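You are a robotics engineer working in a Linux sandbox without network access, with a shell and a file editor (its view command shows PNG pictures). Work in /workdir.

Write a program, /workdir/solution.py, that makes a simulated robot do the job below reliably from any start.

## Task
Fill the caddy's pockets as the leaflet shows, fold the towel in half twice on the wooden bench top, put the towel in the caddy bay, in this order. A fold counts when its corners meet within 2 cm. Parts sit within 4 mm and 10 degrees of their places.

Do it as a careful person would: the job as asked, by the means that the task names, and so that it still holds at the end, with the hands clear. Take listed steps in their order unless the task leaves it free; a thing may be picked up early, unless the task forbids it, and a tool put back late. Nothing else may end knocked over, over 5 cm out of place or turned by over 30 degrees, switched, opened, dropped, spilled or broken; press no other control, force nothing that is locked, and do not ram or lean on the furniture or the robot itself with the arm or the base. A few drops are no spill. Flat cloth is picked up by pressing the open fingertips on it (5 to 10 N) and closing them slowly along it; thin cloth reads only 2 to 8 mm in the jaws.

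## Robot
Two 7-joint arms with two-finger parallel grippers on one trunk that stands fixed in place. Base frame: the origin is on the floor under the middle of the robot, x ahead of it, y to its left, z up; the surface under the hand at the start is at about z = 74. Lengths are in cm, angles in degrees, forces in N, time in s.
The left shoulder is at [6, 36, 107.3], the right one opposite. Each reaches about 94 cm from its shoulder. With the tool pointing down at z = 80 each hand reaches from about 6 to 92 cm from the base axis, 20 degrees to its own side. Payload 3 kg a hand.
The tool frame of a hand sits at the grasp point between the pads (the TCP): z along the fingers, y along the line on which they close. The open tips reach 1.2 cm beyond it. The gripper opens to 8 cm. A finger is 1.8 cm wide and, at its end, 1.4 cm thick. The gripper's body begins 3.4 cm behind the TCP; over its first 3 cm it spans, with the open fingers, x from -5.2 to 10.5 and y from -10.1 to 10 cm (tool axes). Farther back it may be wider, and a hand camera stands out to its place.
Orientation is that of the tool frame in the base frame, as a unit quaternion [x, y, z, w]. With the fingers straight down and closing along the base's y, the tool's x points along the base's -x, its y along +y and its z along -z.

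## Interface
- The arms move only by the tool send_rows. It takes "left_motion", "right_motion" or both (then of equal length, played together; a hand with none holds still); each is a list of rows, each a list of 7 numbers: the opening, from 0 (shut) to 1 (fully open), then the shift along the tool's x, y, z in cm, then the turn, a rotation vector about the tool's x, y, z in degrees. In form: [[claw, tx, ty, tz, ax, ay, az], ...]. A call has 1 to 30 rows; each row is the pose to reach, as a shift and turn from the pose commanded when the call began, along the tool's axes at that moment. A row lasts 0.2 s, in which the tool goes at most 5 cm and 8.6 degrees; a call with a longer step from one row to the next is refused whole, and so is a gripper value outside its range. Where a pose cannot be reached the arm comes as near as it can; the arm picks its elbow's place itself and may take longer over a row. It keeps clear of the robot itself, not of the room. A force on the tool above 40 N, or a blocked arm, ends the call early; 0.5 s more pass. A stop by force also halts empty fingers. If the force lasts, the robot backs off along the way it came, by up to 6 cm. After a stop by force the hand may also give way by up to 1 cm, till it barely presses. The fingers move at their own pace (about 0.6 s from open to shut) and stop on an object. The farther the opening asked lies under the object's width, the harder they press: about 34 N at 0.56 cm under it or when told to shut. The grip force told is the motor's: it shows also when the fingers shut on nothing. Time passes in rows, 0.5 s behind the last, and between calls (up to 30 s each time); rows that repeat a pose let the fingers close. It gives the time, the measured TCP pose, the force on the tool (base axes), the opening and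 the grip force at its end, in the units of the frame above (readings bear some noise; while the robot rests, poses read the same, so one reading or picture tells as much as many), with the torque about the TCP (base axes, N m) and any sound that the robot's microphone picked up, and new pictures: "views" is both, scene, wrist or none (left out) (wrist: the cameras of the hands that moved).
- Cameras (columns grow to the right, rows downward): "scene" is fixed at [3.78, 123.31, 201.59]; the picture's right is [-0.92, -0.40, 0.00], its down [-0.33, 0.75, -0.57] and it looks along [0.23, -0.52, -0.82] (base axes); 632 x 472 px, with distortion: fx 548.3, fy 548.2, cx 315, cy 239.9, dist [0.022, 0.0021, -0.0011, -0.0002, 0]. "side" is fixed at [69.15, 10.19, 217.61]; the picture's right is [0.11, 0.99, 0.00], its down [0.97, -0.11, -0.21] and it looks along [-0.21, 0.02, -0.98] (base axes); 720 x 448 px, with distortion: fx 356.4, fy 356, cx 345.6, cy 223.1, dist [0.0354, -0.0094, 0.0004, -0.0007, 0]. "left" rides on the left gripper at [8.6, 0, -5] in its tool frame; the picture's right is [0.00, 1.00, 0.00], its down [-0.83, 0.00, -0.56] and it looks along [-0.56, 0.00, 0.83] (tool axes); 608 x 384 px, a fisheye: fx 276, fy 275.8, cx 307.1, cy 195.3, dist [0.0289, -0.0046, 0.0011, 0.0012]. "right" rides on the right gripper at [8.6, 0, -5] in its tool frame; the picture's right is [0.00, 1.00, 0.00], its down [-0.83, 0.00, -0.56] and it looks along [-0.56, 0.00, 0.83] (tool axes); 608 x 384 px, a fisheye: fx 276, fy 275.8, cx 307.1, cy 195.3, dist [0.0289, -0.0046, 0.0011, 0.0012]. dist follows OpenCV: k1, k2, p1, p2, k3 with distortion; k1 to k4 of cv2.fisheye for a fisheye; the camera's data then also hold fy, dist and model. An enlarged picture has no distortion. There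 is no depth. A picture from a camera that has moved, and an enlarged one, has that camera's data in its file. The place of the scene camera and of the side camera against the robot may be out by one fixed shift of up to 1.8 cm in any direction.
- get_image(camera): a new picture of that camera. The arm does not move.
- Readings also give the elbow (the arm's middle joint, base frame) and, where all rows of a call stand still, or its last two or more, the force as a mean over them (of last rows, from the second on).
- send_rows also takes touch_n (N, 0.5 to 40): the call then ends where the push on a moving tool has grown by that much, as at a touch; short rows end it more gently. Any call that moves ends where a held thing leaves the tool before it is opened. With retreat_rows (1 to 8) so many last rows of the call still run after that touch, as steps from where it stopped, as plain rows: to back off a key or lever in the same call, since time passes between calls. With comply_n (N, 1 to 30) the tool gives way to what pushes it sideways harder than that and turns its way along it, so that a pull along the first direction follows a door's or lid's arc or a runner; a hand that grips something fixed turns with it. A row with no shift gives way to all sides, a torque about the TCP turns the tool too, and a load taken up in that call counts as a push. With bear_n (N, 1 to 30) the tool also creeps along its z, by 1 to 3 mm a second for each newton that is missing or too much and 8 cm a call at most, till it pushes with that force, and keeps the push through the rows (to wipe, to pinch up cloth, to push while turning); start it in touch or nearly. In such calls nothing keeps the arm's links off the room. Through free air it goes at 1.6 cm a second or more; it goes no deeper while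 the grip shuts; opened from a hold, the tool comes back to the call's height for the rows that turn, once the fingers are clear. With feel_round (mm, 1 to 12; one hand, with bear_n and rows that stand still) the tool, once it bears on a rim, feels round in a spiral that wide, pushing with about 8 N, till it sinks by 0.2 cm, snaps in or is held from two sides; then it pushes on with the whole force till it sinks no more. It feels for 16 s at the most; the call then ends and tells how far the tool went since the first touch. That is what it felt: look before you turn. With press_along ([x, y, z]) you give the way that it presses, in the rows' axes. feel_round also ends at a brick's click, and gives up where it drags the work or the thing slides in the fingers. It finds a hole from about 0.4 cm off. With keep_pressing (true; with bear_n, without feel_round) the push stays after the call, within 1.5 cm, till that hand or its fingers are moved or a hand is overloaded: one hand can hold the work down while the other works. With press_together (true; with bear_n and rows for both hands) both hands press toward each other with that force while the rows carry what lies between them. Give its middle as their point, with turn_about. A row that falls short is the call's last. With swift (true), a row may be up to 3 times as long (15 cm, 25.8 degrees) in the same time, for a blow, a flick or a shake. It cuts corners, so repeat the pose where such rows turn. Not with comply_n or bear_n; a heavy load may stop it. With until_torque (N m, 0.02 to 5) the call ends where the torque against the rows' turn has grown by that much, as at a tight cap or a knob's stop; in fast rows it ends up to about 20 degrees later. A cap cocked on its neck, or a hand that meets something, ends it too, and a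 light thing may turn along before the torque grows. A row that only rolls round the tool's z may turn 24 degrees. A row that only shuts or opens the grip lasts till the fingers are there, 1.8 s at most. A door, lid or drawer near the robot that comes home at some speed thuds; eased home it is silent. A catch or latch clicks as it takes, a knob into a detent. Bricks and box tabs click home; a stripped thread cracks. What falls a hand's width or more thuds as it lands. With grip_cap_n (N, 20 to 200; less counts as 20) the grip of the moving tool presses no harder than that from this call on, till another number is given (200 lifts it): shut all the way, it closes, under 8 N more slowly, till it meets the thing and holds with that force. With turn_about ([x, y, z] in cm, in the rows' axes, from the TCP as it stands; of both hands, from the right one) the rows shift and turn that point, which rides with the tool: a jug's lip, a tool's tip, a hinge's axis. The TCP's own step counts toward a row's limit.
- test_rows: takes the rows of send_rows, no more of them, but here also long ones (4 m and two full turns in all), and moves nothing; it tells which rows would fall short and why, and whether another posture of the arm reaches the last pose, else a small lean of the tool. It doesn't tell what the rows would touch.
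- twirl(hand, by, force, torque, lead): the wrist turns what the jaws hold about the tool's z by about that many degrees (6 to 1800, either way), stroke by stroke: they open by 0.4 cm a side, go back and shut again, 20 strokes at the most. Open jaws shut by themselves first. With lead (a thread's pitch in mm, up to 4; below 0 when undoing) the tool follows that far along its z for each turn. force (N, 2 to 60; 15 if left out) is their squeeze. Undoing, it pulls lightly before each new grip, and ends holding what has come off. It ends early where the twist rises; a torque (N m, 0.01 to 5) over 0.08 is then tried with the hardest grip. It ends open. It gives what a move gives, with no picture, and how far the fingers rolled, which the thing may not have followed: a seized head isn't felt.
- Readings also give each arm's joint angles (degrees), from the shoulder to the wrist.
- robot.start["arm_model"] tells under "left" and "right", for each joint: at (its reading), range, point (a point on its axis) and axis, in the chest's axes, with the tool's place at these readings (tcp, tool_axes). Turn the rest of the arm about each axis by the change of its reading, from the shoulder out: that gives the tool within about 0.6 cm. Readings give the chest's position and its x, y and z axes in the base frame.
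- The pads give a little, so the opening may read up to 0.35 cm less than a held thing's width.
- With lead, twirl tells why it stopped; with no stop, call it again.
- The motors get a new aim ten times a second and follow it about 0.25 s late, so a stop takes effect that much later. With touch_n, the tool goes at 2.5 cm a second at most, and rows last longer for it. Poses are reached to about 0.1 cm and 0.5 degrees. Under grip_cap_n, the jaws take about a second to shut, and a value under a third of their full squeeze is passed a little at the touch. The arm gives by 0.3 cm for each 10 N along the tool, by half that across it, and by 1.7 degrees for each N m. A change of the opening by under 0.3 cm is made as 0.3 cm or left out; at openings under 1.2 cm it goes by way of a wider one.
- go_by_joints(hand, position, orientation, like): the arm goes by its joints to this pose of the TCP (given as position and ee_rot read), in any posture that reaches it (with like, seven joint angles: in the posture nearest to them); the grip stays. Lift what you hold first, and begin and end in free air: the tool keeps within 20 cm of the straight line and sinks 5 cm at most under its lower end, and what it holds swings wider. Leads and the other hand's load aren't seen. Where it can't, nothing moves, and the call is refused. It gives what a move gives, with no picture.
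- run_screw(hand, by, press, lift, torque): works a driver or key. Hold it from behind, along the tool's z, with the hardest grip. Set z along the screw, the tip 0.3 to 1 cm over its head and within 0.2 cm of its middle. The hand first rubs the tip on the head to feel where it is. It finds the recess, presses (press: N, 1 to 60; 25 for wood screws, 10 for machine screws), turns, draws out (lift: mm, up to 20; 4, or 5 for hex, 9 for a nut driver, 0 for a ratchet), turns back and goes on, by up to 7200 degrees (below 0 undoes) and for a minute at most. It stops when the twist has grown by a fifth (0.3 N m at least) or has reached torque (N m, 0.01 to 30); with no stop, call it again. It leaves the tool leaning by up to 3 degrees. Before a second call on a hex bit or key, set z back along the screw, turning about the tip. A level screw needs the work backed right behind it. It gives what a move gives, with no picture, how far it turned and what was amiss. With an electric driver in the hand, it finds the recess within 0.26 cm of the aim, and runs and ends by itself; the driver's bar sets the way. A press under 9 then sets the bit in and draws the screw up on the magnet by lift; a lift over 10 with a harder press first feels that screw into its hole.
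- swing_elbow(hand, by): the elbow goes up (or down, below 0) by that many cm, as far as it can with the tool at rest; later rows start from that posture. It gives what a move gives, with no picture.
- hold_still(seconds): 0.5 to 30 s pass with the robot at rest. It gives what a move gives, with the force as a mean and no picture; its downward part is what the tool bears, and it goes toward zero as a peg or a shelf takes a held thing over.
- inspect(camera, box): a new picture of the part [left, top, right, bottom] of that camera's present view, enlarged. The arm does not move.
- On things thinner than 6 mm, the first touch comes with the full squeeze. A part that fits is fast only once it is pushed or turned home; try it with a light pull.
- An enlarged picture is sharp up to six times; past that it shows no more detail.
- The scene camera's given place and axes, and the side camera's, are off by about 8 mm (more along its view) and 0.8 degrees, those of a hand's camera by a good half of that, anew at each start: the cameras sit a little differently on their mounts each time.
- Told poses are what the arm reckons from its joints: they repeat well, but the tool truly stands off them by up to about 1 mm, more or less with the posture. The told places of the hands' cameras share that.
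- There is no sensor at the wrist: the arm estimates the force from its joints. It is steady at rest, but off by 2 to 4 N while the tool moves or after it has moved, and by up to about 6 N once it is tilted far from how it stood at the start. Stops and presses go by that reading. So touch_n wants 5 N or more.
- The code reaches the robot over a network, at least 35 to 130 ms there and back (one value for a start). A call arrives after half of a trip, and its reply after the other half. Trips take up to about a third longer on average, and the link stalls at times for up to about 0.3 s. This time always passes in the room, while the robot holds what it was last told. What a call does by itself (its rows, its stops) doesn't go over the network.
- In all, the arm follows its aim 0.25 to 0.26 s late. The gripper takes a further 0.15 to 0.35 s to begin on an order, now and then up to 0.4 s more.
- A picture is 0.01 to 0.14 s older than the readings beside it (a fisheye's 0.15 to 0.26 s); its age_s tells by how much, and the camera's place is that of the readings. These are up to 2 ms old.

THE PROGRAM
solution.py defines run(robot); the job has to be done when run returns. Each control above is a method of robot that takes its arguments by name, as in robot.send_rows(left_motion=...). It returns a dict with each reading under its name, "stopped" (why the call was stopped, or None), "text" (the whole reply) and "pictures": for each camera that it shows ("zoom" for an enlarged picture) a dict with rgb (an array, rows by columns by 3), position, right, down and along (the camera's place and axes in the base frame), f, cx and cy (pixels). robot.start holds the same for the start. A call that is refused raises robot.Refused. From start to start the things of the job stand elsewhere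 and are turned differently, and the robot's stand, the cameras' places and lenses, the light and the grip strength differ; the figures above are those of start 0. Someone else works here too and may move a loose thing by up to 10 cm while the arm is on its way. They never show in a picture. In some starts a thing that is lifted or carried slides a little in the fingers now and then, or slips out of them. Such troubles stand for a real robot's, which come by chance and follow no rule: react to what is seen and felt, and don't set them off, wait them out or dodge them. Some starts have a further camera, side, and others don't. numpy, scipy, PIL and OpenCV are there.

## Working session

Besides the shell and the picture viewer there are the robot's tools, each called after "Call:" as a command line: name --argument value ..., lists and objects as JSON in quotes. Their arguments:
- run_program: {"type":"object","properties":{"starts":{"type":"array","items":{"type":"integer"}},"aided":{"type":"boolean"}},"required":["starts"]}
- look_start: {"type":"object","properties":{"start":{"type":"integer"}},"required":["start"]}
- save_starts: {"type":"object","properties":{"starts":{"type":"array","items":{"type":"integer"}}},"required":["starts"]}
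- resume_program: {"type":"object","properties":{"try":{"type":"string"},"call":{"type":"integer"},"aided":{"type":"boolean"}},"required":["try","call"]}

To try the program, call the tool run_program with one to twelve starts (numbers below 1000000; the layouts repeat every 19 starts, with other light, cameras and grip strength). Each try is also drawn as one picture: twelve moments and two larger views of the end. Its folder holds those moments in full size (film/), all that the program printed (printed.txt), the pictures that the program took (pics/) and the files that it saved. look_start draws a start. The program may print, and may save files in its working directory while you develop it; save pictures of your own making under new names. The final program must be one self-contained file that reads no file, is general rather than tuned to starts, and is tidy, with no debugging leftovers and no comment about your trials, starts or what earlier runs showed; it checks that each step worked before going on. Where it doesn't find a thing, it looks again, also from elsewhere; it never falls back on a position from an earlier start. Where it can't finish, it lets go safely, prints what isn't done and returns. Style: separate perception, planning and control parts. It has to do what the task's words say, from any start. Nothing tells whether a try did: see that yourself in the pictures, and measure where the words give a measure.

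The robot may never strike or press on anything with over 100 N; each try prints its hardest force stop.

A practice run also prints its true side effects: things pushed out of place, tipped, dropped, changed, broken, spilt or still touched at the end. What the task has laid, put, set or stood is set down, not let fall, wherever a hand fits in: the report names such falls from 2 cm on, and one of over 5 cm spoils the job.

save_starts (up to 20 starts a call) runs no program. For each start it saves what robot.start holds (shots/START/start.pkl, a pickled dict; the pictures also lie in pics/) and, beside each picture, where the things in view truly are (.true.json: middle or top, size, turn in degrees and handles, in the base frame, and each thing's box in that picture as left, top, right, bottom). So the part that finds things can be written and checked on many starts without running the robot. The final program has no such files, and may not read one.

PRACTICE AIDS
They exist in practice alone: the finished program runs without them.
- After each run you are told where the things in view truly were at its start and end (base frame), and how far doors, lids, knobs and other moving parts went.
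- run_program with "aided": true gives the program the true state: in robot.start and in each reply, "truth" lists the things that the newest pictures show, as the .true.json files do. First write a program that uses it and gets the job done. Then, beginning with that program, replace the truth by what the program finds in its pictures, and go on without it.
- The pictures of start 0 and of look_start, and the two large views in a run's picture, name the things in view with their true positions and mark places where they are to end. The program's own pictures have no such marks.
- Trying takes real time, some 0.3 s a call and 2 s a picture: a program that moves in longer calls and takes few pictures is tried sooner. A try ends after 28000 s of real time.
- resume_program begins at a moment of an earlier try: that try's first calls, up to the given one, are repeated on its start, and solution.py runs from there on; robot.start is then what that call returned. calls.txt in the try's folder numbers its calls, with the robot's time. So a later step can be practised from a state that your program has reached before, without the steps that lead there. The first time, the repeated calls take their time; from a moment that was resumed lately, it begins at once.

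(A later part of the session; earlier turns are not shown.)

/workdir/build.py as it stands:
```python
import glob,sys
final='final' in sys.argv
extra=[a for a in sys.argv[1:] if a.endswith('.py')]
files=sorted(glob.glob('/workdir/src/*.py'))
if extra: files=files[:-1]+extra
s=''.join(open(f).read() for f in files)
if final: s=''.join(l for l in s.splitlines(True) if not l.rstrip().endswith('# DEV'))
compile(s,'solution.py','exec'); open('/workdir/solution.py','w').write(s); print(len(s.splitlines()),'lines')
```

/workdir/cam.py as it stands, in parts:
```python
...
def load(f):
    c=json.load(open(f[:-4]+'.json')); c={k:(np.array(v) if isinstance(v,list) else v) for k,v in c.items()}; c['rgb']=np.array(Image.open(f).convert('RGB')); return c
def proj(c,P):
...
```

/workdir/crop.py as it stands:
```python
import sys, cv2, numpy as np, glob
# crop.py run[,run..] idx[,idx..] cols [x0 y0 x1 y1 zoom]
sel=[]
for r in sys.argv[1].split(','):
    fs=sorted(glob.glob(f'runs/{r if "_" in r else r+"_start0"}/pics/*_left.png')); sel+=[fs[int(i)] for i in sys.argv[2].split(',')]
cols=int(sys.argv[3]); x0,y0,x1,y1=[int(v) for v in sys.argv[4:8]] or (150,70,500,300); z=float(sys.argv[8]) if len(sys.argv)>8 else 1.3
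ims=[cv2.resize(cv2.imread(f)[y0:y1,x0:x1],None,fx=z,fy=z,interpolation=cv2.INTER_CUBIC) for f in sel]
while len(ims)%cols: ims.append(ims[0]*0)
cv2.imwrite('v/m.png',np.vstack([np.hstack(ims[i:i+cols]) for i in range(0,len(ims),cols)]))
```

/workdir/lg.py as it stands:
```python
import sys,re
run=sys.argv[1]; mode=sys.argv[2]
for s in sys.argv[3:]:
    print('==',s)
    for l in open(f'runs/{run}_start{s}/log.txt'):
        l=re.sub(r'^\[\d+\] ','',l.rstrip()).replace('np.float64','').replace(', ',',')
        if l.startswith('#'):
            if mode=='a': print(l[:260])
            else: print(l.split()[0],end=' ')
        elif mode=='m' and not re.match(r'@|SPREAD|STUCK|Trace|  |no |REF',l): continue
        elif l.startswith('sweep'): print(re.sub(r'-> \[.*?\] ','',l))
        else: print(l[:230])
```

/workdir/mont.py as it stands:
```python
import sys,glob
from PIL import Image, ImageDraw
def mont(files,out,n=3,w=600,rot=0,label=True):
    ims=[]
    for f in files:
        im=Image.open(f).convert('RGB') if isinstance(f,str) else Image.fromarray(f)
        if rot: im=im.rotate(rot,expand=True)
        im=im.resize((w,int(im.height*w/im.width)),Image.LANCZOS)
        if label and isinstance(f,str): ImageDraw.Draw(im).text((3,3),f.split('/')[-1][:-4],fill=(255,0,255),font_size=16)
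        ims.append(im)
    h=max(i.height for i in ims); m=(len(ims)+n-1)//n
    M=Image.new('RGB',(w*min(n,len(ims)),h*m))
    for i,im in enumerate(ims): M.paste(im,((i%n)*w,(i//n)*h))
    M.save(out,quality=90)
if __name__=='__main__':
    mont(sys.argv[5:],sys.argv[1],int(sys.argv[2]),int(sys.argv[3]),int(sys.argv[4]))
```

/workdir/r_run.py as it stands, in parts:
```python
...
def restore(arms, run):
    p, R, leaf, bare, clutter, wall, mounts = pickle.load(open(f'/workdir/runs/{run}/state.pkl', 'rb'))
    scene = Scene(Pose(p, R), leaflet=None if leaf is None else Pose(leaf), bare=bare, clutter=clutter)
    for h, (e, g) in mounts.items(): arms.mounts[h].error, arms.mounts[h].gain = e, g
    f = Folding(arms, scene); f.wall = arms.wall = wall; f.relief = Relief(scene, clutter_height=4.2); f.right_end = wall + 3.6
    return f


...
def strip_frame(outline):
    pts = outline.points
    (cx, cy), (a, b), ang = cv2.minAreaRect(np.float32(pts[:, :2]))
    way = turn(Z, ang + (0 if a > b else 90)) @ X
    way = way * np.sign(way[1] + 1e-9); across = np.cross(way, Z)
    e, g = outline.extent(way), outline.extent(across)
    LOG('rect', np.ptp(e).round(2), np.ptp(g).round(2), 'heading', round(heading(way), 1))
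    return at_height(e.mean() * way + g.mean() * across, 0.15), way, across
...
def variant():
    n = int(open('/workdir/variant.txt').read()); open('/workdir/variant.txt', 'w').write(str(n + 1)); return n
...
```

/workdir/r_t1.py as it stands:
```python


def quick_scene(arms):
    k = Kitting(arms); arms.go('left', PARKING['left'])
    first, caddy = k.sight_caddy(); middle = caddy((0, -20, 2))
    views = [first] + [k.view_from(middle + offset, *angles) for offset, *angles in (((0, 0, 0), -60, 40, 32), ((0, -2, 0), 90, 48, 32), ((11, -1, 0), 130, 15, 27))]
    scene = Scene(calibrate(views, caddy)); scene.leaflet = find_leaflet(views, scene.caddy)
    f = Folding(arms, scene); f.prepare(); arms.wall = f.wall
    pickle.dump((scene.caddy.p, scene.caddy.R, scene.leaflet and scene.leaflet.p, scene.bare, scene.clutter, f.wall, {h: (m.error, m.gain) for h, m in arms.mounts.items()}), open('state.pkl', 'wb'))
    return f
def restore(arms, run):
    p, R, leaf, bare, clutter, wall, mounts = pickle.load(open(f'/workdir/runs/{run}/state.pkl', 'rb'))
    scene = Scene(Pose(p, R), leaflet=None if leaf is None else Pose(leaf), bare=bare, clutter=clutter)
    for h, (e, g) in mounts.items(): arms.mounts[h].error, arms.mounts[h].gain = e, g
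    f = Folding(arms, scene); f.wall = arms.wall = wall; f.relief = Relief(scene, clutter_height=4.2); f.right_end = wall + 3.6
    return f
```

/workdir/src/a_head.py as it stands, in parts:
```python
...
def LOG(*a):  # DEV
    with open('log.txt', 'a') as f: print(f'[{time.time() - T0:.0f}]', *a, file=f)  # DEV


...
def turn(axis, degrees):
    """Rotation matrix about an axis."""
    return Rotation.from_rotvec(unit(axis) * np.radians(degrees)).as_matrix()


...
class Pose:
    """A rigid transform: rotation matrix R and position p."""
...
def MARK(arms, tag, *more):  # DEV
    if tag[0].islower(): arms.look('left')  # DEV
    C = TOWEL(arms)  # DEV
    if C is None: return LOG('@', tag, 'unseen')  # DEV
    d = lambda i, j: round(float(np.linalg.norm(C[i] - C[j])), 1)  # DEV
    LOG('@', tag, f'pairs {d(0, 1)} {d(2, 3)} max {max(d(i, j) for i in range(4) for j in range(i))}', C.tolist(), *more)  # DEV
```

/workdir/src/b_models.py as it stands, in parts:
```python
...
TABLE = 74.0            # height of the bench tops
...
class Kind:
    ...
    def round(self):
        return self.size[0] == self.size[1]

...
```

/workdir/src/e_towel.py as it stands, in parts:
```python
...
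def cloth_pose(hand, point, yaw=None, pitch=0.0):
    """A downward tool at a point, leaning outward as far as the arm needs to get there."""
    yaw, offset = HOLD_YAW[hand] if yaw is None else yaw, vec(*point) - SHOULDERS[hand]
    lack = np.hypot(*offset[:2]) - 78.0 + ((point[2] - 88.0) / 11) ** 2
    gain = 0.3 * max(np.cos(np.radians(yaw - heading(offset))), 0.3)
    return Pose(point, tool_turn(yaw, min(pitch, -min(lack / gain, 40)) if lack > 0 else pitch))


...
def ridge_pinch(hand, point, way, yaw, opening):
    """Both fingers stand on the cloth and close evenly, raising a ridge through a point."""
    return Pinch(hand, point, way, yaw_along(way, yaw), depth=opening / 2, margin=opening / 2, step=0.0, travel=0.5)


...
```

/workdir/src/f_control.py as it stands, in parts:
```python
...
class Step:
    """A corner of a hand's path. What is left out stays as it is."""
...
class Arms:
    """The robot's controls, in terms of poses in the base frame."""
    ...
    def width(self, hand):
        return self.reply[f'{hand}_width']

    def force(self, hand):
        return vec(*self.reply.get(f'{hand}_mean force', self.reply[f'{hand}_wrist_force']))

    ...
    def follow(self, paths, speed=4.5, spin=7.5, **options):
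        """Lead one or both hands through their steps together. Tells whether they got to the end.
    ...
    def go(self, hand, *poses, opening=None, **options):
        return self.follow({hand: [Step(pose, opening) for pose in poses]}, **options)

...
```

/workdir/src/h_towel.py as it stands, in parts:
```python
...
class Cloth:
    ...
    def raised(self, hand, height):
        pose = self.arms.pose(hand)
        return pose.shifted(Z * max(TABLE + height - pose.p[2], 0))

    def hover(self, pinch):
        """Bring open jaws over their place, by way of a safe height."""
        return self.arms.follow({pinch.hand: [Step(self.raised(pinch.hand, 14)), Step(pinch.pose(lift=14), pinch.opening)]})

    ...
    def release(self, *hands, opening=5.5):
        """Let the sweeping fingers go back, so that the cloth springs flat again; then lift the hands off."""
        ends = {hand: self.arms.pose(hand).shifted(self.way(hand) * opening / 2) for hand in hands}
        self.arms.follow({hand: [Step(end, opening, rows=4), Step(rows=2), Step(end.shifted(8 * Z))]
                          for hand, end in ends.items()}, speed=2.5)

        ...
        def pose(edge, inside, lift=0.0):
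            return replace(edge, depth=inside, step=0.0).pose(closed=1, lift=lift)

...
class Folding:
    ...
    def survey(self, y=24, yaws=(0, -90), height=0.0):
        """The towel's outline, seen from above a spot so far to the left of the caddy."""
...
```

```bash
cd /workdir; cat >> r_d1.py <<'E'
def drape3(f, opening=6.6, shift=0.0, rows=8, press=15, low=2.2, twist=0, lay=True):
    arms, cloth = f.arms, f.cloth
    o = f.survey(yaws=(0,), height=0.15); MARK(arms, 'FOLD1')
    c, way, across = strip_frame(o)
    p = ridge_pinch('left', c + shift * across, -way, 0, opening); cloth.sweeper['left'] = 1
    cloth.hover(p); arms.go('left', p.pose(lift=1.4), opening=opening); arms.go('left', p.pose(lift=0.1), speed=0.6)
    tw = lambda a: Pose(p.pose(lift=0.1).p, turn(Z, a) @ p.pose().R)
    steps = [Step(rows=6)] + ([Step(tw(twist), opening - 0.8, rows=3), Step(tw(0), opening - 1.6, rows=3)] if twist else []) + [Step(opening=3.4, rows=rows // 2), Step(rows=2)]
    arms.follow({'left': steps}, bear_n=press); MARK(arms, 'half', arms.pose('left').p, arms.force('left'))
    arms.follow({'left': [Step(opening=0.0, rows=rows // 2), Step()]}, bear_n=press); MARK(arms, 'shut', arms.pose('left').p, arms.width('left'))
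    arms.go('left', cloth.raised('left', 8), speed=1.5); MARK(arms, 'lift 2', arms.width('left'))
    if not lay: return
    at = lambda y, h, pitch=0: cloth_pose('left', (44 + shift, f.wall + y, TABLE + h), 0, pitch)
    arms.go('left', cloth.raised('left', 16), at(32, 25), at(44, 24), speed=2)
    MARK(arms, 'hang 2', arms.pose('left').p, arms.width('left'))
    arms.go('left', at(42, 21), at(26, 16), at(13, 5), at(8, low), speed=2)
    cloth.release('left', opening=5.0)
    o = f.survey(18, yaws=(0,), height=0.4); MARK(arms, 'FOLD2')
E
cat > r_x.py <<'E'
def run(robot):
    arms = Arms(robot); f = restore(arms, '038_start0'); cloth = f.cloth
    try:
        v = [dict(press=16, lay=False), dict(press=8, twist=20, lay=False)][variant()]; LOG(v)
        drape3(f, **v)
    except Exception: LOG(__import__('traceback').format_exc())
E
echo 0 > variant.txt; cat r_t1.py r_d1.py r_x.py > r_run.py; python build.py r_run.py
```

```text
2387 lines
```

Call:
resume_program --try "041_start0" --call 77 --aided true

```text
start 0: the program ran to its end; ended at 172 s after 11 calls; force stops 1, the hardest at 40 N; side effects: shop towel is still touched; picture: runs/058_start0/film.png
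truly, at the start (base frame, cm): spare servo middle [42.7, -13.2, 77.2], turned -90.0 degrees; grease pot middle [53.1, -10.1, 77.6], turned -118.0 degrees; fuse case middle [38.1, -13.2, 77.3], turned -90.0 degrees; spare motor middle [47.7, -13.2, 78.5], turned -90.0 degrees; purple cell middle [62.9, -11.0, 78.6], turned -90.0 degrees; purple cell middle [62.9, -15.4, 78.6], turned -90.0 degrees; battery pack middle [54.4, -23.1, 75.0], turned -175.0 degrees; towel middle [50.5, 39.5, 76.1], its own corners [[55.9, 37.6, 74.1], [53.2, 50.4, 75.6], [51.2, 48.2, 74.1], [39.9, 30.4, 74.1]], 25% lying open; wooden bench top top [67.5, 37.0, 74.0], turned 90.0 degrees; caddy bay top [50.5, 13.0, 74.6], turned -90.0 degrees; processor module middle [57.1, -52.8, 76.4], turned -90.0 degrees; cube relay middle [62.7, -57.3, 76.9], turned -90.0 degrees; cube relay middle [62.7, -51.1, 76.9], turned -90.0 degrees; module board middle [65.5, -57.3, 75.0], turned -90.0 degrees; driver module middle [68.3, -57.3, 76.6], turned -90.0 degrees; driver module middle [68.3, -51.3, 76.6], turned -90.0 degrees
truly, at the end (base frame, cm): spare servo middle [42.7, -13.2, 77.2], turned -90.0 degrees; grease pot middle [53.1, -10.1, 77.6], turned -118.0 degrees; fuse case middle [38.1, -13.2, 77.3], turned -90.0 degrees; spare motor middle [47.7, -13.2, 78.5], turned -90.0 degrees; purple cell middle [62.9, -11.0, 78.6], turned -90.0 degrees; purple cell middle [62.9, -15.4, 78.6], turned -90.0 degrees; battery pack middle [54.4, -23.1, 75.0], turned -175.0 degrees; towel middle [44.8, 45.5, 76.1], its own corners [[40.0, 29.7, 74.1], [37.6, 31.3, 74.2], [38.2, 61.0, 74.6], [38.3, 60.3, 74.1]], 40% lying open; wooden bench top top [67.5, 37.0, 74.0], turned 90.0 degrees; caddy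 bay top [50.5, 13.0, 74.6], turned -90.0 degrees; spares board middle [50.5, -13.2, 75.2], turned -90.0 degrees; folded team t-shirt middle [48.9, 77.7, 77.1], turned -89.0 degrees; folded team t-shirt middle [49.8, 78.2, 75.0], turned -91.0 degrees; team t-shirt middle [78.5, 60.8, 76.6], its own corners (two of the hem, then the upper outer ends) [[84.0, 63.1, 74.6], [81.4, 58.5, 74.2], [77.6, 64.2, 74.1], [78.6, 46.2, 74.7]], the middle of its top edge [74.5, 57.0, 74.2], 20% lying open; pit kit leaflet middle [80.0, 23.4, 87.3], turned -94.0 degrees; pit caddy middle [50.5, 9.0, 75.5], turned -90.0 degrees
```

Call:
resume_program --try "041_start0" --call 77 --aided true

```text
start 0: the program ran to its end; ended at 174 s after 11 calls; force stops 0; side effects: shop towel is still touched; picture: runs/059_start0/film.png
truly, at the start (base frame, cm): spare servo middle [42.7, -13.2, 77.2], turned -90.0 degrees; grease pot middle [53.1, -10.1, 77.6], turned -118.0 degrees; fuse case middle [38.1, -13.2, 77.3], turned -90.0 degrees; spare motor middle [47.7, -13.2, 78.5], turned -90.0 degrees; purple cell middle [62.9, -11.0, 78.6], turned -90.0 degrees; purple cell middle [62.9, -15.4, 78.6], turned -90.0 degrees; battery pack middle [54.4, -23.1, 75.0], turned -175.0 degrees; towel middle [50.5, 39.5, 76.1], its own corners [[55.9, 37.6, 74.1], [53.2, 50.4, 75.6], [51.2, 48.2, 74.1], [39.9, 30.4, 74.1]], 25% lying open; wooden bench top top [67.5, 37.0, 74.0], turned 90.0 degrees; caddy bay top [50.5, 13.0, 74.6], turned -90.0 degrees; processor module middle [57.1, -52.8, 76.4], turned -90.0 degrees; cube relay middle [62.7, -57.3, 76.9], turned -90.0 degrees; cube relay middle [62.7, -51.1, 76.9], turned -90.0 degrees; module board middle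 [65.5, -57.3, 75.0], turned -90.0 degrees; driver module middle [68.3, -57.3, 76.6], turned -90.0 degrees; driver module middle [68.3, -51.3, 76.6], turned -90.0 degrees
truly, at the end (base frame, cm): spare servo middle [42.7, -13.2, 77.2], turned -90.0 degrees; grease pot middle [53.1, -10.1, 77.6], turned -118.0 degrees; fuse case middle [38.1, -13.2, 77.3], turned -90.0 degrees; spare motor middle [47.7, -13.2, 78.5], turned -90.0 degrees; purple cell middle [62.9, -11.0, 78.6], turned -90.0 degrees; purple cell middle [62.9, -15.4, 78.6], turned -90.0 degrees; battery pack middle [54.4, -23.1, 75.0], turned -175.0 degrees; towel middle [44.2, 45.4, 76.2], its own corners [[40.0, 30.0, 74.1], [37.4, 31.4, 74.2], [36.9, 60.2, 74.5], [37.0, 59.5, 74.1]], 39% lying open; wooden bench top top [67.5, 37.0, 74.0], turned 90.0 degrees; caddy bay top [50.5, 13.0, 74.6], turned -90.0 degrees; spares board middle [50.5, -13.2, 75.2], turned -90.0 degrees; folded team t-shirt middle [48.9, 77.7, 77.1], turned -89.0 degrees; folded team t-shirt middle [49.8, 78.2, 75.0], turned -91.0 degrees; team t-shirt middle [78.5, 60.8, 76.6], its own corners (two of the hem, then the upper outer ends) [[84.0, 63.1, 74.6], [81.4, 58.5, 74.2], [77.6, 64.2, 74.1], [78.6, 46.2, 74.7]], the middle of its top edge [74.5, 57.0, 74.2], 20% lying open; pit caddy middle [50.5, 9.0, 75.5], turned -90.0 degrees; pit kit leaflet middle [80.0, 23.4, 87.3], turned -94.0 degrees
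```

```bash
cd /workdir; for r in 058 059; do cut -c1-230 runs/${r}_start0/log.txt | grep -v '#'; done; python crop.py 058,059 -3,-2,-1 3 80 20 530 340 1.1
```

```text
[1] {'press': 16, 'lay': False}
[3] @ FOLD1 pairs 2.3 0.9 max 40.2 [[40.4, 24.8, 74.1], [38.2, 25.3, 74.2], [38.1, 64.9, 74.6], [38.1, 64.2, 74.1]]
[3] rect 39.17 13.79 heading 90.0
[14]    167.0 stopped in row 7 (left hand): the force on the tool passed i l [44.81 44.98 75.45] F[-2.48  0.26 13.42] w5.59 [[0.13, 0.34]]
[15] @ half pairs 2.3 0.9 max 39.3 [[40.4, 25.2, 74.1], [38.2, 25.7, 74.2], [38.2, 64.4, 74.6], [38.2, 63.7, 74.1]] [44.81 44.98 75.45] [-2.48  0.26 13.42]
[24]    169.6 stopped in row 2 (left hand): the held thing left the tool;  l [44.95 45.06 75.49] F[-1.92 -0.51 15.87] w1.72 [[0.17, 0.26]]
[26] @ shut pairs 2.3 0.9 max 35.8 [[40.4, 27.1, 74.1], [38.2, 27.7, 74.2], [38.2, 62.8, 74.6], [38.2, 62.1, 74.1]] [44.95 45.06 75.49] 1.72
[33] @ lift 2 pairs 2.9 0.9 max 31.4 [[40.0, 29.7, 74.1], [37.6, 31.3, 74.2], [38.2, 61.0, 74.6], [38.3, 60.3, 74.1]] 0.69
[1] {'press': 8, 'twist': 20, 'lay': False}
[4] @ FOLD1 pairs 2.3 0.9 max 40.2 [[40.4, 24.8, 74.1], [38.2, 25.3, 74.2], [38.1, 64.9, 74.6], [38.1, 64.2, 74.1]]
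[4] rect 39.17 13.79 heading 90.0
[26] @ half pairs 2.2 0.8 max 36.7 [[41.3, 26.2, 74.1], [39.1, 26.6, 74.2], [36.6, 62.6, 74.5], [36.7, 61.9, 74.1]] [44.74 45.   75.45] [-0.32  0.57  7.64]
[40] @ shut pairs 2.8 0.8 max 35.5 [[40.8, 27.1, 74.1], [38.2, 28.2, 74.2], [37.0, 62.4, 74.5], [37.1, 61.7, 74.1]] [44.75 44.96 75.5 ] 0.35
[48] @ lift 2 pairs 3.0 0.8 max 30.4 [[40.0, 30.0, 74.1], [37.4, 31.4, 74.2], [36.9, 60.2, 74.5], [37.0, 59.5, 74.1]] 0.35
```

View /workdir/v/m.png

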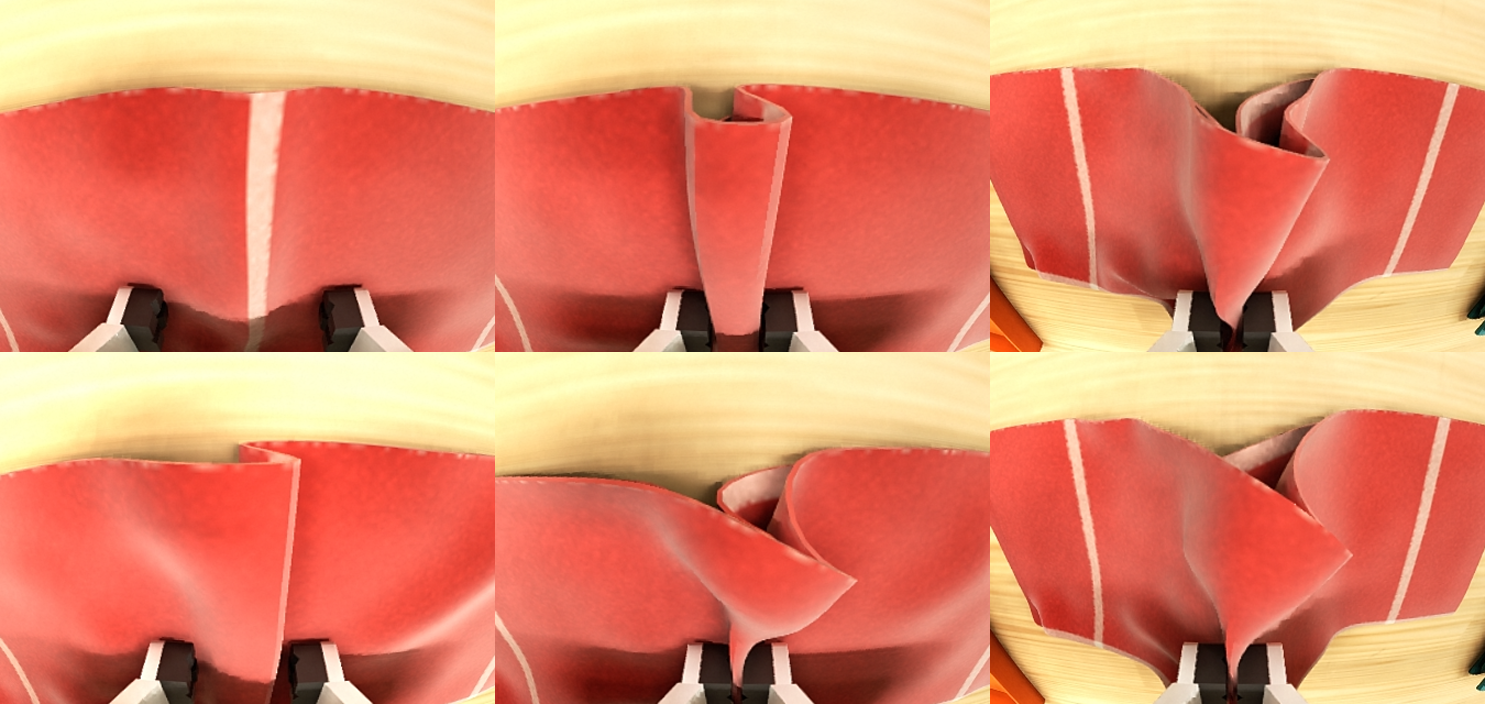

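```bash
cd /workdir; cat cam.py | head -50; ls runs/058_start0/pics runs/059_start0/pics | tr '\n' ' '; python - <<'E'
import cv2,glob,numpy as np
fs=sorted(glob.glob('runs/058_start0/pics/*_left.png'))[-3:]+sorted(glob.glob('runs/059_start0/pics/*_left.png'))[-3:-2]
ims=[]
for f in fs:
    a=cv2.resize(cv2.imread(f)[60:180,200:420],None,fx=3.5,fy=3.5,interpolation=cv2.INTER_CUBIC)
    for u in range(200,420,20): cv2.putText(a,str(u),(int((u-200)*3.5),10),0,.35,(0,0,0),1); cv2.line(a,(int((u-200+.5)*3.5),12),(int((u-200+.5)*3.5),20),(0,0,0))
    for v in range(60,180,20): cv2.putText(a,str(v),(0,int((v-60+.5)*3.5)+4),0,.35,(0,0,0),1)
    ims.append(a)
cv2.imwrite('v/m.png',np.vstack([np.hstack(ims[:2]),np.hstack(ims[2:])]))
E
```

```text
import numpy as np, cv2, json, pickle
from PIL import Image
def load(f):
    c=json.load(open(f[:-4]+'.json')); c={k:(np.array(v) if isinstance(v,list) else v) for k,v in c.items()}; c['rgb']=np.array(Image.open(f).convert('RGB')); return c
def proj(c,P):
    d=np.asarray(P,float)-c['position']; x=d@c['right'];y=d@c['down'];z=d@c['along']; m=c.get('model'); k=c.get('dist')
    if m=='fisheye':
        r=np.hypot(x,y)+1e-9; t=np.arctan2(r,z); t=t*(1+k[0]*t**2+k[1]*t**4+k[2]*t**6+k[3]*t**8); a,b=t*x/r,t*y/r
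    else:
        a,b=x/z,y/z
        if m:
            r=a*a+b*b; s=1+k[0]*r+k[1]*r*r; a,b=a*s+2*k[2]*a*b+k[3]*(r+2*a*a),b*s+k[2]*(r+2*b*b)+2*k[3]*a*b
    return np.stack([c['cx']+c['f']*a,c['cy']+c.get('fy',c['f'])*b],-1)
def ortho(c,x0,x1,y0,y1,z,s=10):
    """top view: far (+x) up, left (+y) left"""
    X,Y=np.meshgrid(np.arange(x1,x0,-1/s),np.arange(y1,y0,-1/s),indexing='ij')
    uv=proj(c,np.stack([X,Y,X*0+z],-1)).astype(np.float32)
    return cv2.remap(c['rgb'],uv[...,0],uv[...,1],cv2.INTER_LINEAR)
runs/058_start0/pics: 102_left.json 102_left.png 104_left.json 104_left.png 109_left.json 109_left.png 112_left.json 112_left.png 114_left.json 114_left.png  runs/059_start0/pics: 102_left.json 102_left.png 104_left.json 104_left.png 110_left.json 110_left.png 112_left.json 112_left.png 114_left.json 114_left.png 
```

View /workdir/v/m.png

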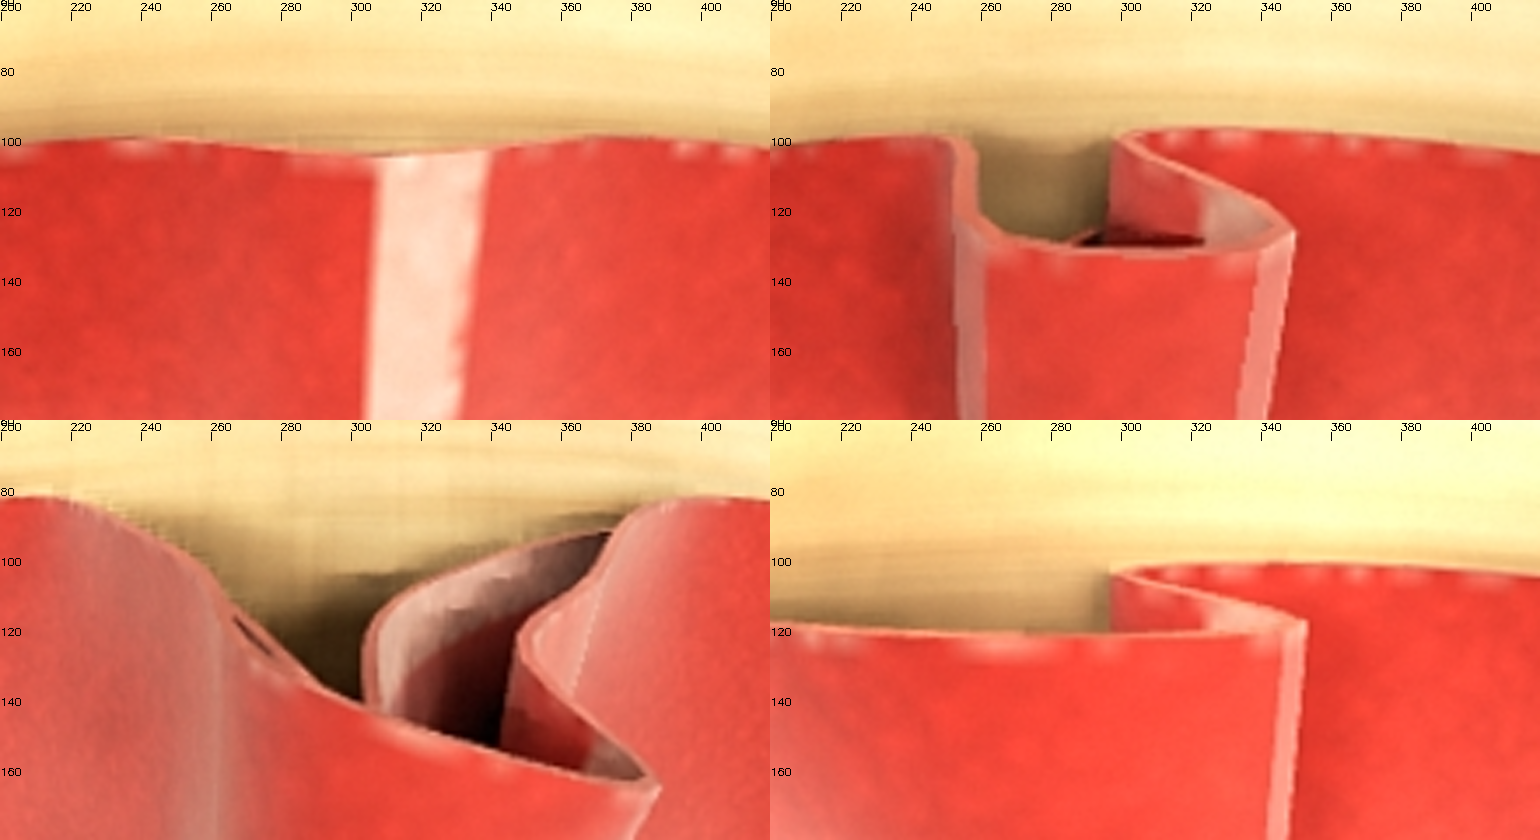

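```bash
cd /workdir; python - <<'E'
import numpy as np
from cam import *
from scipy.optimize import least_squares
def tri(f,pts,x):
    c=load(f); out=[]
    for uv in pts:
        r=least_squares(lambda p: proj(c,[x,p[0],p[1]])-uv,[45,75]); out.append(r.x)
    out=np.array(out); print(c['position'].round(2), out.round(2).tolist(), np.linalg.norm(np.diff(out,axis=0),axis=1).round(2))
def tab(f,pts,z):
    c=load(f); print([least_squares(lambda p: proj(c,[p[0],p[1],z])-uv,[40,45]).x.round(2).tolist() for uv in pts])
tab('runs/058_start0/pics/112_left.png',[(200,101),(252,99),(298,99),(400,100)],74.2)
for x in (38.0,38.2,38.4):
    tri('runs/058_start0/pics/112_left.png',[(254,98),(254,129),(350,129),(295,98)],x)
    tri('runs/058_start0/pics/109_left.png',[(240,98),(307,105),(340,102),(372,98)],x)
E
```

```text
[[37.89, 42.47], [37.91, 43.75], [37.93, 44.81], [37.86, 47.2]]
[36.29 45.01 80.43] [[43.72, 73.77], [44.1, 75.94], [45.77, 75.93], [44.73, 73.84]] [2.21 1.67 2.33]
[36.2  44.9  80.46] [[43.12, 73.29], [44.9, 74.11], [45.72, 73.79], [46.64, 73.24]] [1.96 0.87 1.08]
[36.29 45.01 80.43] [[43.56, 72.99], [43.99, 75.42], [45.85, 75.4], [44.7, 73.07]] [2.46 1.86 2.6 ]
[36.2  44.9  80.46] [[42.92, 72.49], [44.9, 73.4], [45.81, 73.05], [46.84, 72.44]] [2.18 0.97 1.2 ]
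[36.29 45.01 80.43] [[43.41, 72.21], [43.88, 74.89], [45.94, 74.87], [44.66, 72.3]] [2.72 2.06 2.87]
[36.2  44.9  80.46] [[42.73, 71.69], [44.9, 72.7], [45.9, 72.31], [47.03, 71.63]] [2.4  1.07 1.32]
```

```bash
cd /workdir; python lg.py 038 b 1 9 14 | cut -c1-200 | grep -v SHORT | head -120; python mont.py v/m.png 8 195 0 $(ls runs/038_start1/o*.png | head -40)
```

```text
== 1
shirts 44.24864491917884
prepared <[50.56  9.   74.  ] yaw -0.2 z [0. 0. 1.]> [-0.6  -0.18  0.1   0.01  0.01  0.01] leaflet <[70.5 10.5 74. ] yaw 0.0 z [0. 0. 1.]> wall 23.251355080821163
#0 no edge None
#1    53.1 stopped in row 7 (left hand): the force on the tool passed i l [44.39 40.53 75.36] F[-0.3  0.5  4.5] w2.3 [[1.92,0.29]]
sweep left [41.81 39.23] yaw -65 w0.2
#2 #3 sweep right [34.22 24.98] yaw 105 w1.2
stretched [(31.7,1.0),(33.0,1.3),(34.3,1.6),(35.6,2.9)] 8 [ 0.6 -1.3  0.4] 0.2 0.28
#4 choice [((61.7,55.8 a143 s31/6),6.5,27.0),((57.2,61.2 a77 s4/12),2.0,32.0)]
#5 sweep left [57.3  61.23] yaw 6 w0.17
stretched [(29.0,0.4),(30.3,0.4),(31.6,1.1),(32.9,3.3)] 7 [ 0.4 -0.9  0.7] 0.17 0.28
#6 choice [((69.9,61.5 a75 s5/3),2.5,32.4)]
#7 no edge None
#8    159.6 stopped in row 6 (left hand): the force on the tool passed i l [48.93 48.83 75.35] F[-1.3  3.3  2.5] w4.5 [[2.67,0.97]]
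sweep left [46.8  48.87] yaw -92 w0.2
#9 #10 #11 #12 sweep right [32.23 28.93] yaw 139 w0.3
stretched [(29.6,0.3),(30.9,0.6),(32.2,0.7),(33.5,2.0)] 5 [ 0.1 -1.2  1.5] 0.2 0.3
#13 #14 SPREAD 225.0
#15 #16 sweep left [40.   65.51] yaw -93 w0.2 right [38.29 28.6 ] yaw 87 w0.6
#17 #18 #19 no edge Edge(left=array([34.69,69.11,74.15]),right=array([30.06,30.86,74.15]))
#20 sweep left [52.65 28.44] yaw -129 w0.4
#21 #22 #23 #24 sweep right [35.53 26.05] yaw 144 w0.2
stretched [(37.7,1.6),(39.0,1.5),(40.3,1.8),(41.6,3.2)] 10 [ 0.  -0.5  1.6] 0.25 0.2
#25 choice [((55.7,66.6 a102 s2/5),3.3,40.3),((49.6,66.6 a57 s5/4),3.2,40.5),((44.8,53.0 a146 s9/3),6.7,28.4)]
#26 sweep left [48.58 65.62] yaw -115 w0.2
stretched [(40.3,-0.8),(41.6,0.0),(42.9,1.3),(44.2,2.9)] 8 [0.7 0.2 0.4] 0.2 0.2
#27 choice [((54.8,67.8 a94 s43/4),2.5,42.7),((50.4,68.3 a79 s4/6),2.7,43.1),((37.6,55.0 a101 s14/12),1.3,33.4)]
#28 sweep left [37.67 54.89] yaw -99 w0.35
stretched [(31.2,-0.8),(32.5,-0.8),(33.8,0.9),(35.1,5.5)] 6 [0.4 0.1 0.4] 0.35 0.2
#29 choice [((59.8,66.4 a87 s11/19),0.4,36.9),((40.2,61.1 a65 s5/6),1.3,36.5)]
#30 sweep left [59.93 66.19] yaw -41 w0.28
stretched [(32.3,1.0),(33.6,0.3),(34.9,0.8),(36.2,4.5)] 5 [-0.2 -1.4  0.9] 0.25 0.2
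#31 choice [((59.6,66.2 a85 s23/16),0.6,37.2),((42.6,61.6 a75 s11/6),0.5,35.9)]
#32 sweep left [42.63 60.45] yaw -96 w0.2
#33 no edge None
#34 sweep left [59.27 65.82] yaw -41 w0.28
#35 #36 sweep right [36.   25.69] yaw 134 w0.35
stretched [(31.6,0.7),(32.9,0.6),(34.2,1.5),(35.5,5.1)] 10 [-0.6 -1.3  2. ] 0.28 0.35
#37 choice [((65.4,61.4 a115 s33/5),2.7,33.1),((60.7,63.7 a88 s5/5),0.9,34.6)]
#38 sweep left [59.83 63.57] yaw -153 w0.3
stretched [(29.5,-0.7),(30.8,-0.2),(32.1,1.0),(33.4,2.1)] 5 [-0.2 -0.5  1. ] 0.28 0.35
#39 choice [((65.4,63.1 a103 s38/4),2.0,33.4),((58.3,63.8 a101 s5/4),2.1,33.6)]
#40 sweep left [65.05 62.79] yaw -56 w0.78
stretched [(32.9,0.9),(34.2,1.7),(35.5,1.2),(36.8,2.3)] 8 [-0.2 -0.7  1.2] 0.25 0.35
#41 #42 SPREAD 568.7
#43 #44 sweep left [58.32 63.92] yaw -114 w0.25 right [43.82 30.89] yaw 66 w0.4
#45 #46 @ held 1 pairs 3.7 5.5 max 38.9 [[33.4,64.0,74.7],[37.1,63.7,75.2],[40.8,25.9,76.9],[35.9,25.6,74.4]] [32.41 63.81 74.15] [36.13 25.52 74.15]
@ released 1 pairs 2.0 2.4 max 38.5 [[33.4,64.0,74.7],[35.3,63.6,74.3],[37.6,26.2,76.0],[35.9,25.6,74.4]]
#47 @ FOLD1 pairs 1.7 2.0 max 38.1 [[30.3,63.1,74.6],[32.0,63.0,74.2],[35.1,27.2,75.1],[35.4,25.3,74.4]] [32.41 63.81 74.15] [36.13 25.52 74.15]
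sweep left [41.55 26.59] yaw 8 w0.62
#48 @ held 2 pairs 0.6 0.6 max 7.7 [[30.2,63.1,74.2],[30.6,62.6,74.3],[32.3,56.6,77.7],[32.8,56.9,77.5]] [30.05 63.6  74.15]
@ released 2 pairs 0.6 3.3 max 3.4 [[30.2,63.1,74.1],[30.6,62.7,74.3],[30.3,64.4,76.9],[30.8,61.1,76.8]]
#49 @ FOLD2 pairs 0.5 6.2 max 6.2 [[30.2,63.4,74.1],[30.5,63.0,74.3],[30.9,68.0,76.0],[30.8,61.9,77.2]] [30.05 63.6  74.15]
sweep left [39.53 47.66] yaw 8 w0.33
@ carry pairs 0.6 7.5 max 7.5 [[30.8,63.9,74.2],[31.2,63.5,74.3],[32.0,68.4,76.0],[31.3,61.0,77.2]] [39.17 50.43 77.  ]
@ carry pairs 0.6 7.6 max 7.6 [[36.0,41.4,74.2],[36.3,40.9,74.3],[37.5,45.7,76.0],[36.2,38.3,77.1]] [43.13 28.02 79.  ]
@ carry pairs 0.6 7.6 max 7.6 [[36.5,33.7,74.2],[36.7,33.1,74.3],[38.1,37.8,76.1],[36.6,30.4,77.1]] [43.6  20.02 79.  ]
@ carry pairs 1.6 3.9 max 5.2 [[36.4,26.4,74.1],[36.5,25.3,75.2],[37.1,30.5,75.0],[35.9,26.9,74.1]] [45.58 14.02 78.2 ]
@ carry pairs 1.9 3.8 max 5.7 [[35.7,19.0,75.7],[36.3,17.3,75.1],[34.6,21.9,78.0],[35.0,18.2,77.4]] [50.57 11.5  77.6 ]
@ carry pairs 2.1 3.9 max 5.8 [[42.0,10.4,74.8],[43.8,9.3,75.0],[39.0,12.6,75.4],[41.4,9.6,74.7]] [59.07 11.97 77.3 ]
#50 @ STOWED pairs 2.0 3.8 max 5.8 [[42.4,10.2,74.8],[44.1,9.1,75.0],[39.4,12.4,75.4],[41.8,9.5,74.7]]
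== 9
shirts 44.73170837591367
prepared <[50.44 19.01 74.  ] yaw 0.2 z [0. 0. 1.]> [ 0.16 -0.15  0.35  0.01 -0.01  0.01] leaflet <[69.  12.5 74. ] yaw 0.0 z [0. 0. 1.]> wall 33.26829162408633
#0 no edge None
#1 sweep left [54.2  39.32] yaw -136 w0.25
#2 #3 #4 #5 #6 no edge None
#7    97.1 stopped in row 7 (left hand): the force on the tool passed i l [33.66 53.01 75.36] F[-0.2  1.1  4.3] w2.52 [[2.01,0.37]]
sweep left [33.  50.3] yaw -12 w0.21
#8 #9 #10 #11 #12 #13 no edge None
#14 sweep left [41.94 54.01] yaw -153 w0.27
#15 #16 #17 #18 #19 #20 #21 no edge None
#22 sweep left [43.14 52.82] yaw -146 w0.23
#23 #24 #25 #26 #27 #28 #29 #30 no edge None
#31 sweep left [52.19 62.  ] yaw -131 w0.36
#32 #33 #34 #35 sweep right [34.35 37.01] yaw 128 w0.73
stretched [(34.4,0.3),(35.7,1.6),(37.0,1.5),(38.3,2.3)] 7 [-2.3 -0.7 -0.8] 0.32 0.27
#36 no edge None
#37 sweep left [44.16 49.09] yaw -71 w0.29
#38 #39 #40 #41 #42 #43 no edge None
#44 sweep left [47.29 54.54] yaw -146 w0.34
#45 #46 #47 #48 #49 #50 #51 no edge None
#52 sweep left [40.73 48.76] yaw -160 w0.23
#53 #54 sweep right [34.38 36.85] yaw 128 w1.26
stretched [(31.6,-0.4),(32.9,0.0),(34.2,1.1),(35.5,3.4)] 10 [-1.5  0.5 -0.7] 0.25 0.34
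#55 no edge None
#56 sweep left [54.93 38.97] yaw -147 w0.25
#60 no edge None
sweep left [33.14 38.69] yaw -174 w5.69
STUCK the towel could not be spread out
== 14
shirts 43.646396259899674
prepared <[50.53 -0.89 74.  ] yaw 0.2 z [0. 0. 1.]> [ 0.11 -0.41 -0.36 -0.    0.01  0.  ] leaflet <[ 75.  -14.5  74. ] yaw 0.0 z [0. 0. 1.]> wall 13.353603740100327
#0 no edge None
#1 sweep left [43.7  26.83] yaw -64 w0.21
#2 #3 sweep right [36.16 15.81] yaw 130 w0.32
stretched [(29.1,0.3),(30.4,0.6),(31.7,1.3),(33.0,2.0)] 8 [ 0.8  1.1 -2.6] 0.21 0.32
#4 choice []
#5 no edge None
#6    120.3 stopped in row 7 (left hand): the force on the tool passed i l [39.68 26.63 75.35] F[-1.1  0.2  0.9] w2.34 [[2.07,0.35]]
sweep left [36.96 26.95] yaw -96 w0.17
#7 #8 #9 #10 #11 #12 sweep right [37.13 18.54] yaw 0 w0.21
stretched [(40.6,-0.1),(41.9,-0.2),(43.2,1.0),(44.5,2.6)] 9 [-0.5  1.3 -2.1] 0.17 0.21
#13 choice [((54.6,53.4 a60 s5/4),2.6,39.2),((37.0,41.2 a107 s3/7),3.2,31.2)]
#14 sweep left [54.5  53.31] yaw -50 w0.32
stretched [(36.5,1.0),(37.8,1.0),(39.1,1.6),(40.4,3.0)] 6 [-0.3 -0.1 -1.1] 0.28 0.21
#15 choice [((55.9,57.2 a66 s6/4),2.9,40.8),((41.3,47.1 a103 s3/8),2.2,33.6)]
#16 sweep left [42.25 46.27] yaw -94 w0.28
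stretched [(30.9,-0.2),(32.2,-0.2),(33.5,0.6),(34.8,4.4)] 6 [ 1.1 -0.1 -1.5] 0.28 0.21
#17 choice [((43.5,48.0 a67 s5/7),1.7,32.9),((60.8,55.1 a91 s23/11),0.2,36.2)]
#18 sweep left [61.05 54.84] yaw -41 w0.49
stretched [(31.3,0.2),(32.6,0.4),(33.9,0.6),(35.2,3.2)] 5 [ 0.3 -1.4 -1.9] 0.38 0.21
#19 choice [((62.3,55.3 a102 s11/13),0.8,36.3),((45.4,57.1 a75 s7/14),1.8,40.0)]
#20 sweep left [62.81 54.32] yaw -62 w0.32
#21 no edge None
#22 sweep left [62.56 54.51] yaw -62 w0.49
#23 #24 #25 #26 sweep right [46.45 17.06] yaw 33 w0.21
stretched [(37.2,0.0),(38.5,0.5),(39.8,0.3),(41.1,2.0)] 11 [ 2.4  0.1 -0.9] 0.35 0.21
#27 choice [((61.1,54.5 a113 s41/6),2.7,39.0),((54.7,57.6 a94 s4/8),2.6,41.5),((44.8,48.4 a101 s7/4),1.7,33.8)]
#28 sweep left [44.8  48.34] yaw -112 w0.35
```

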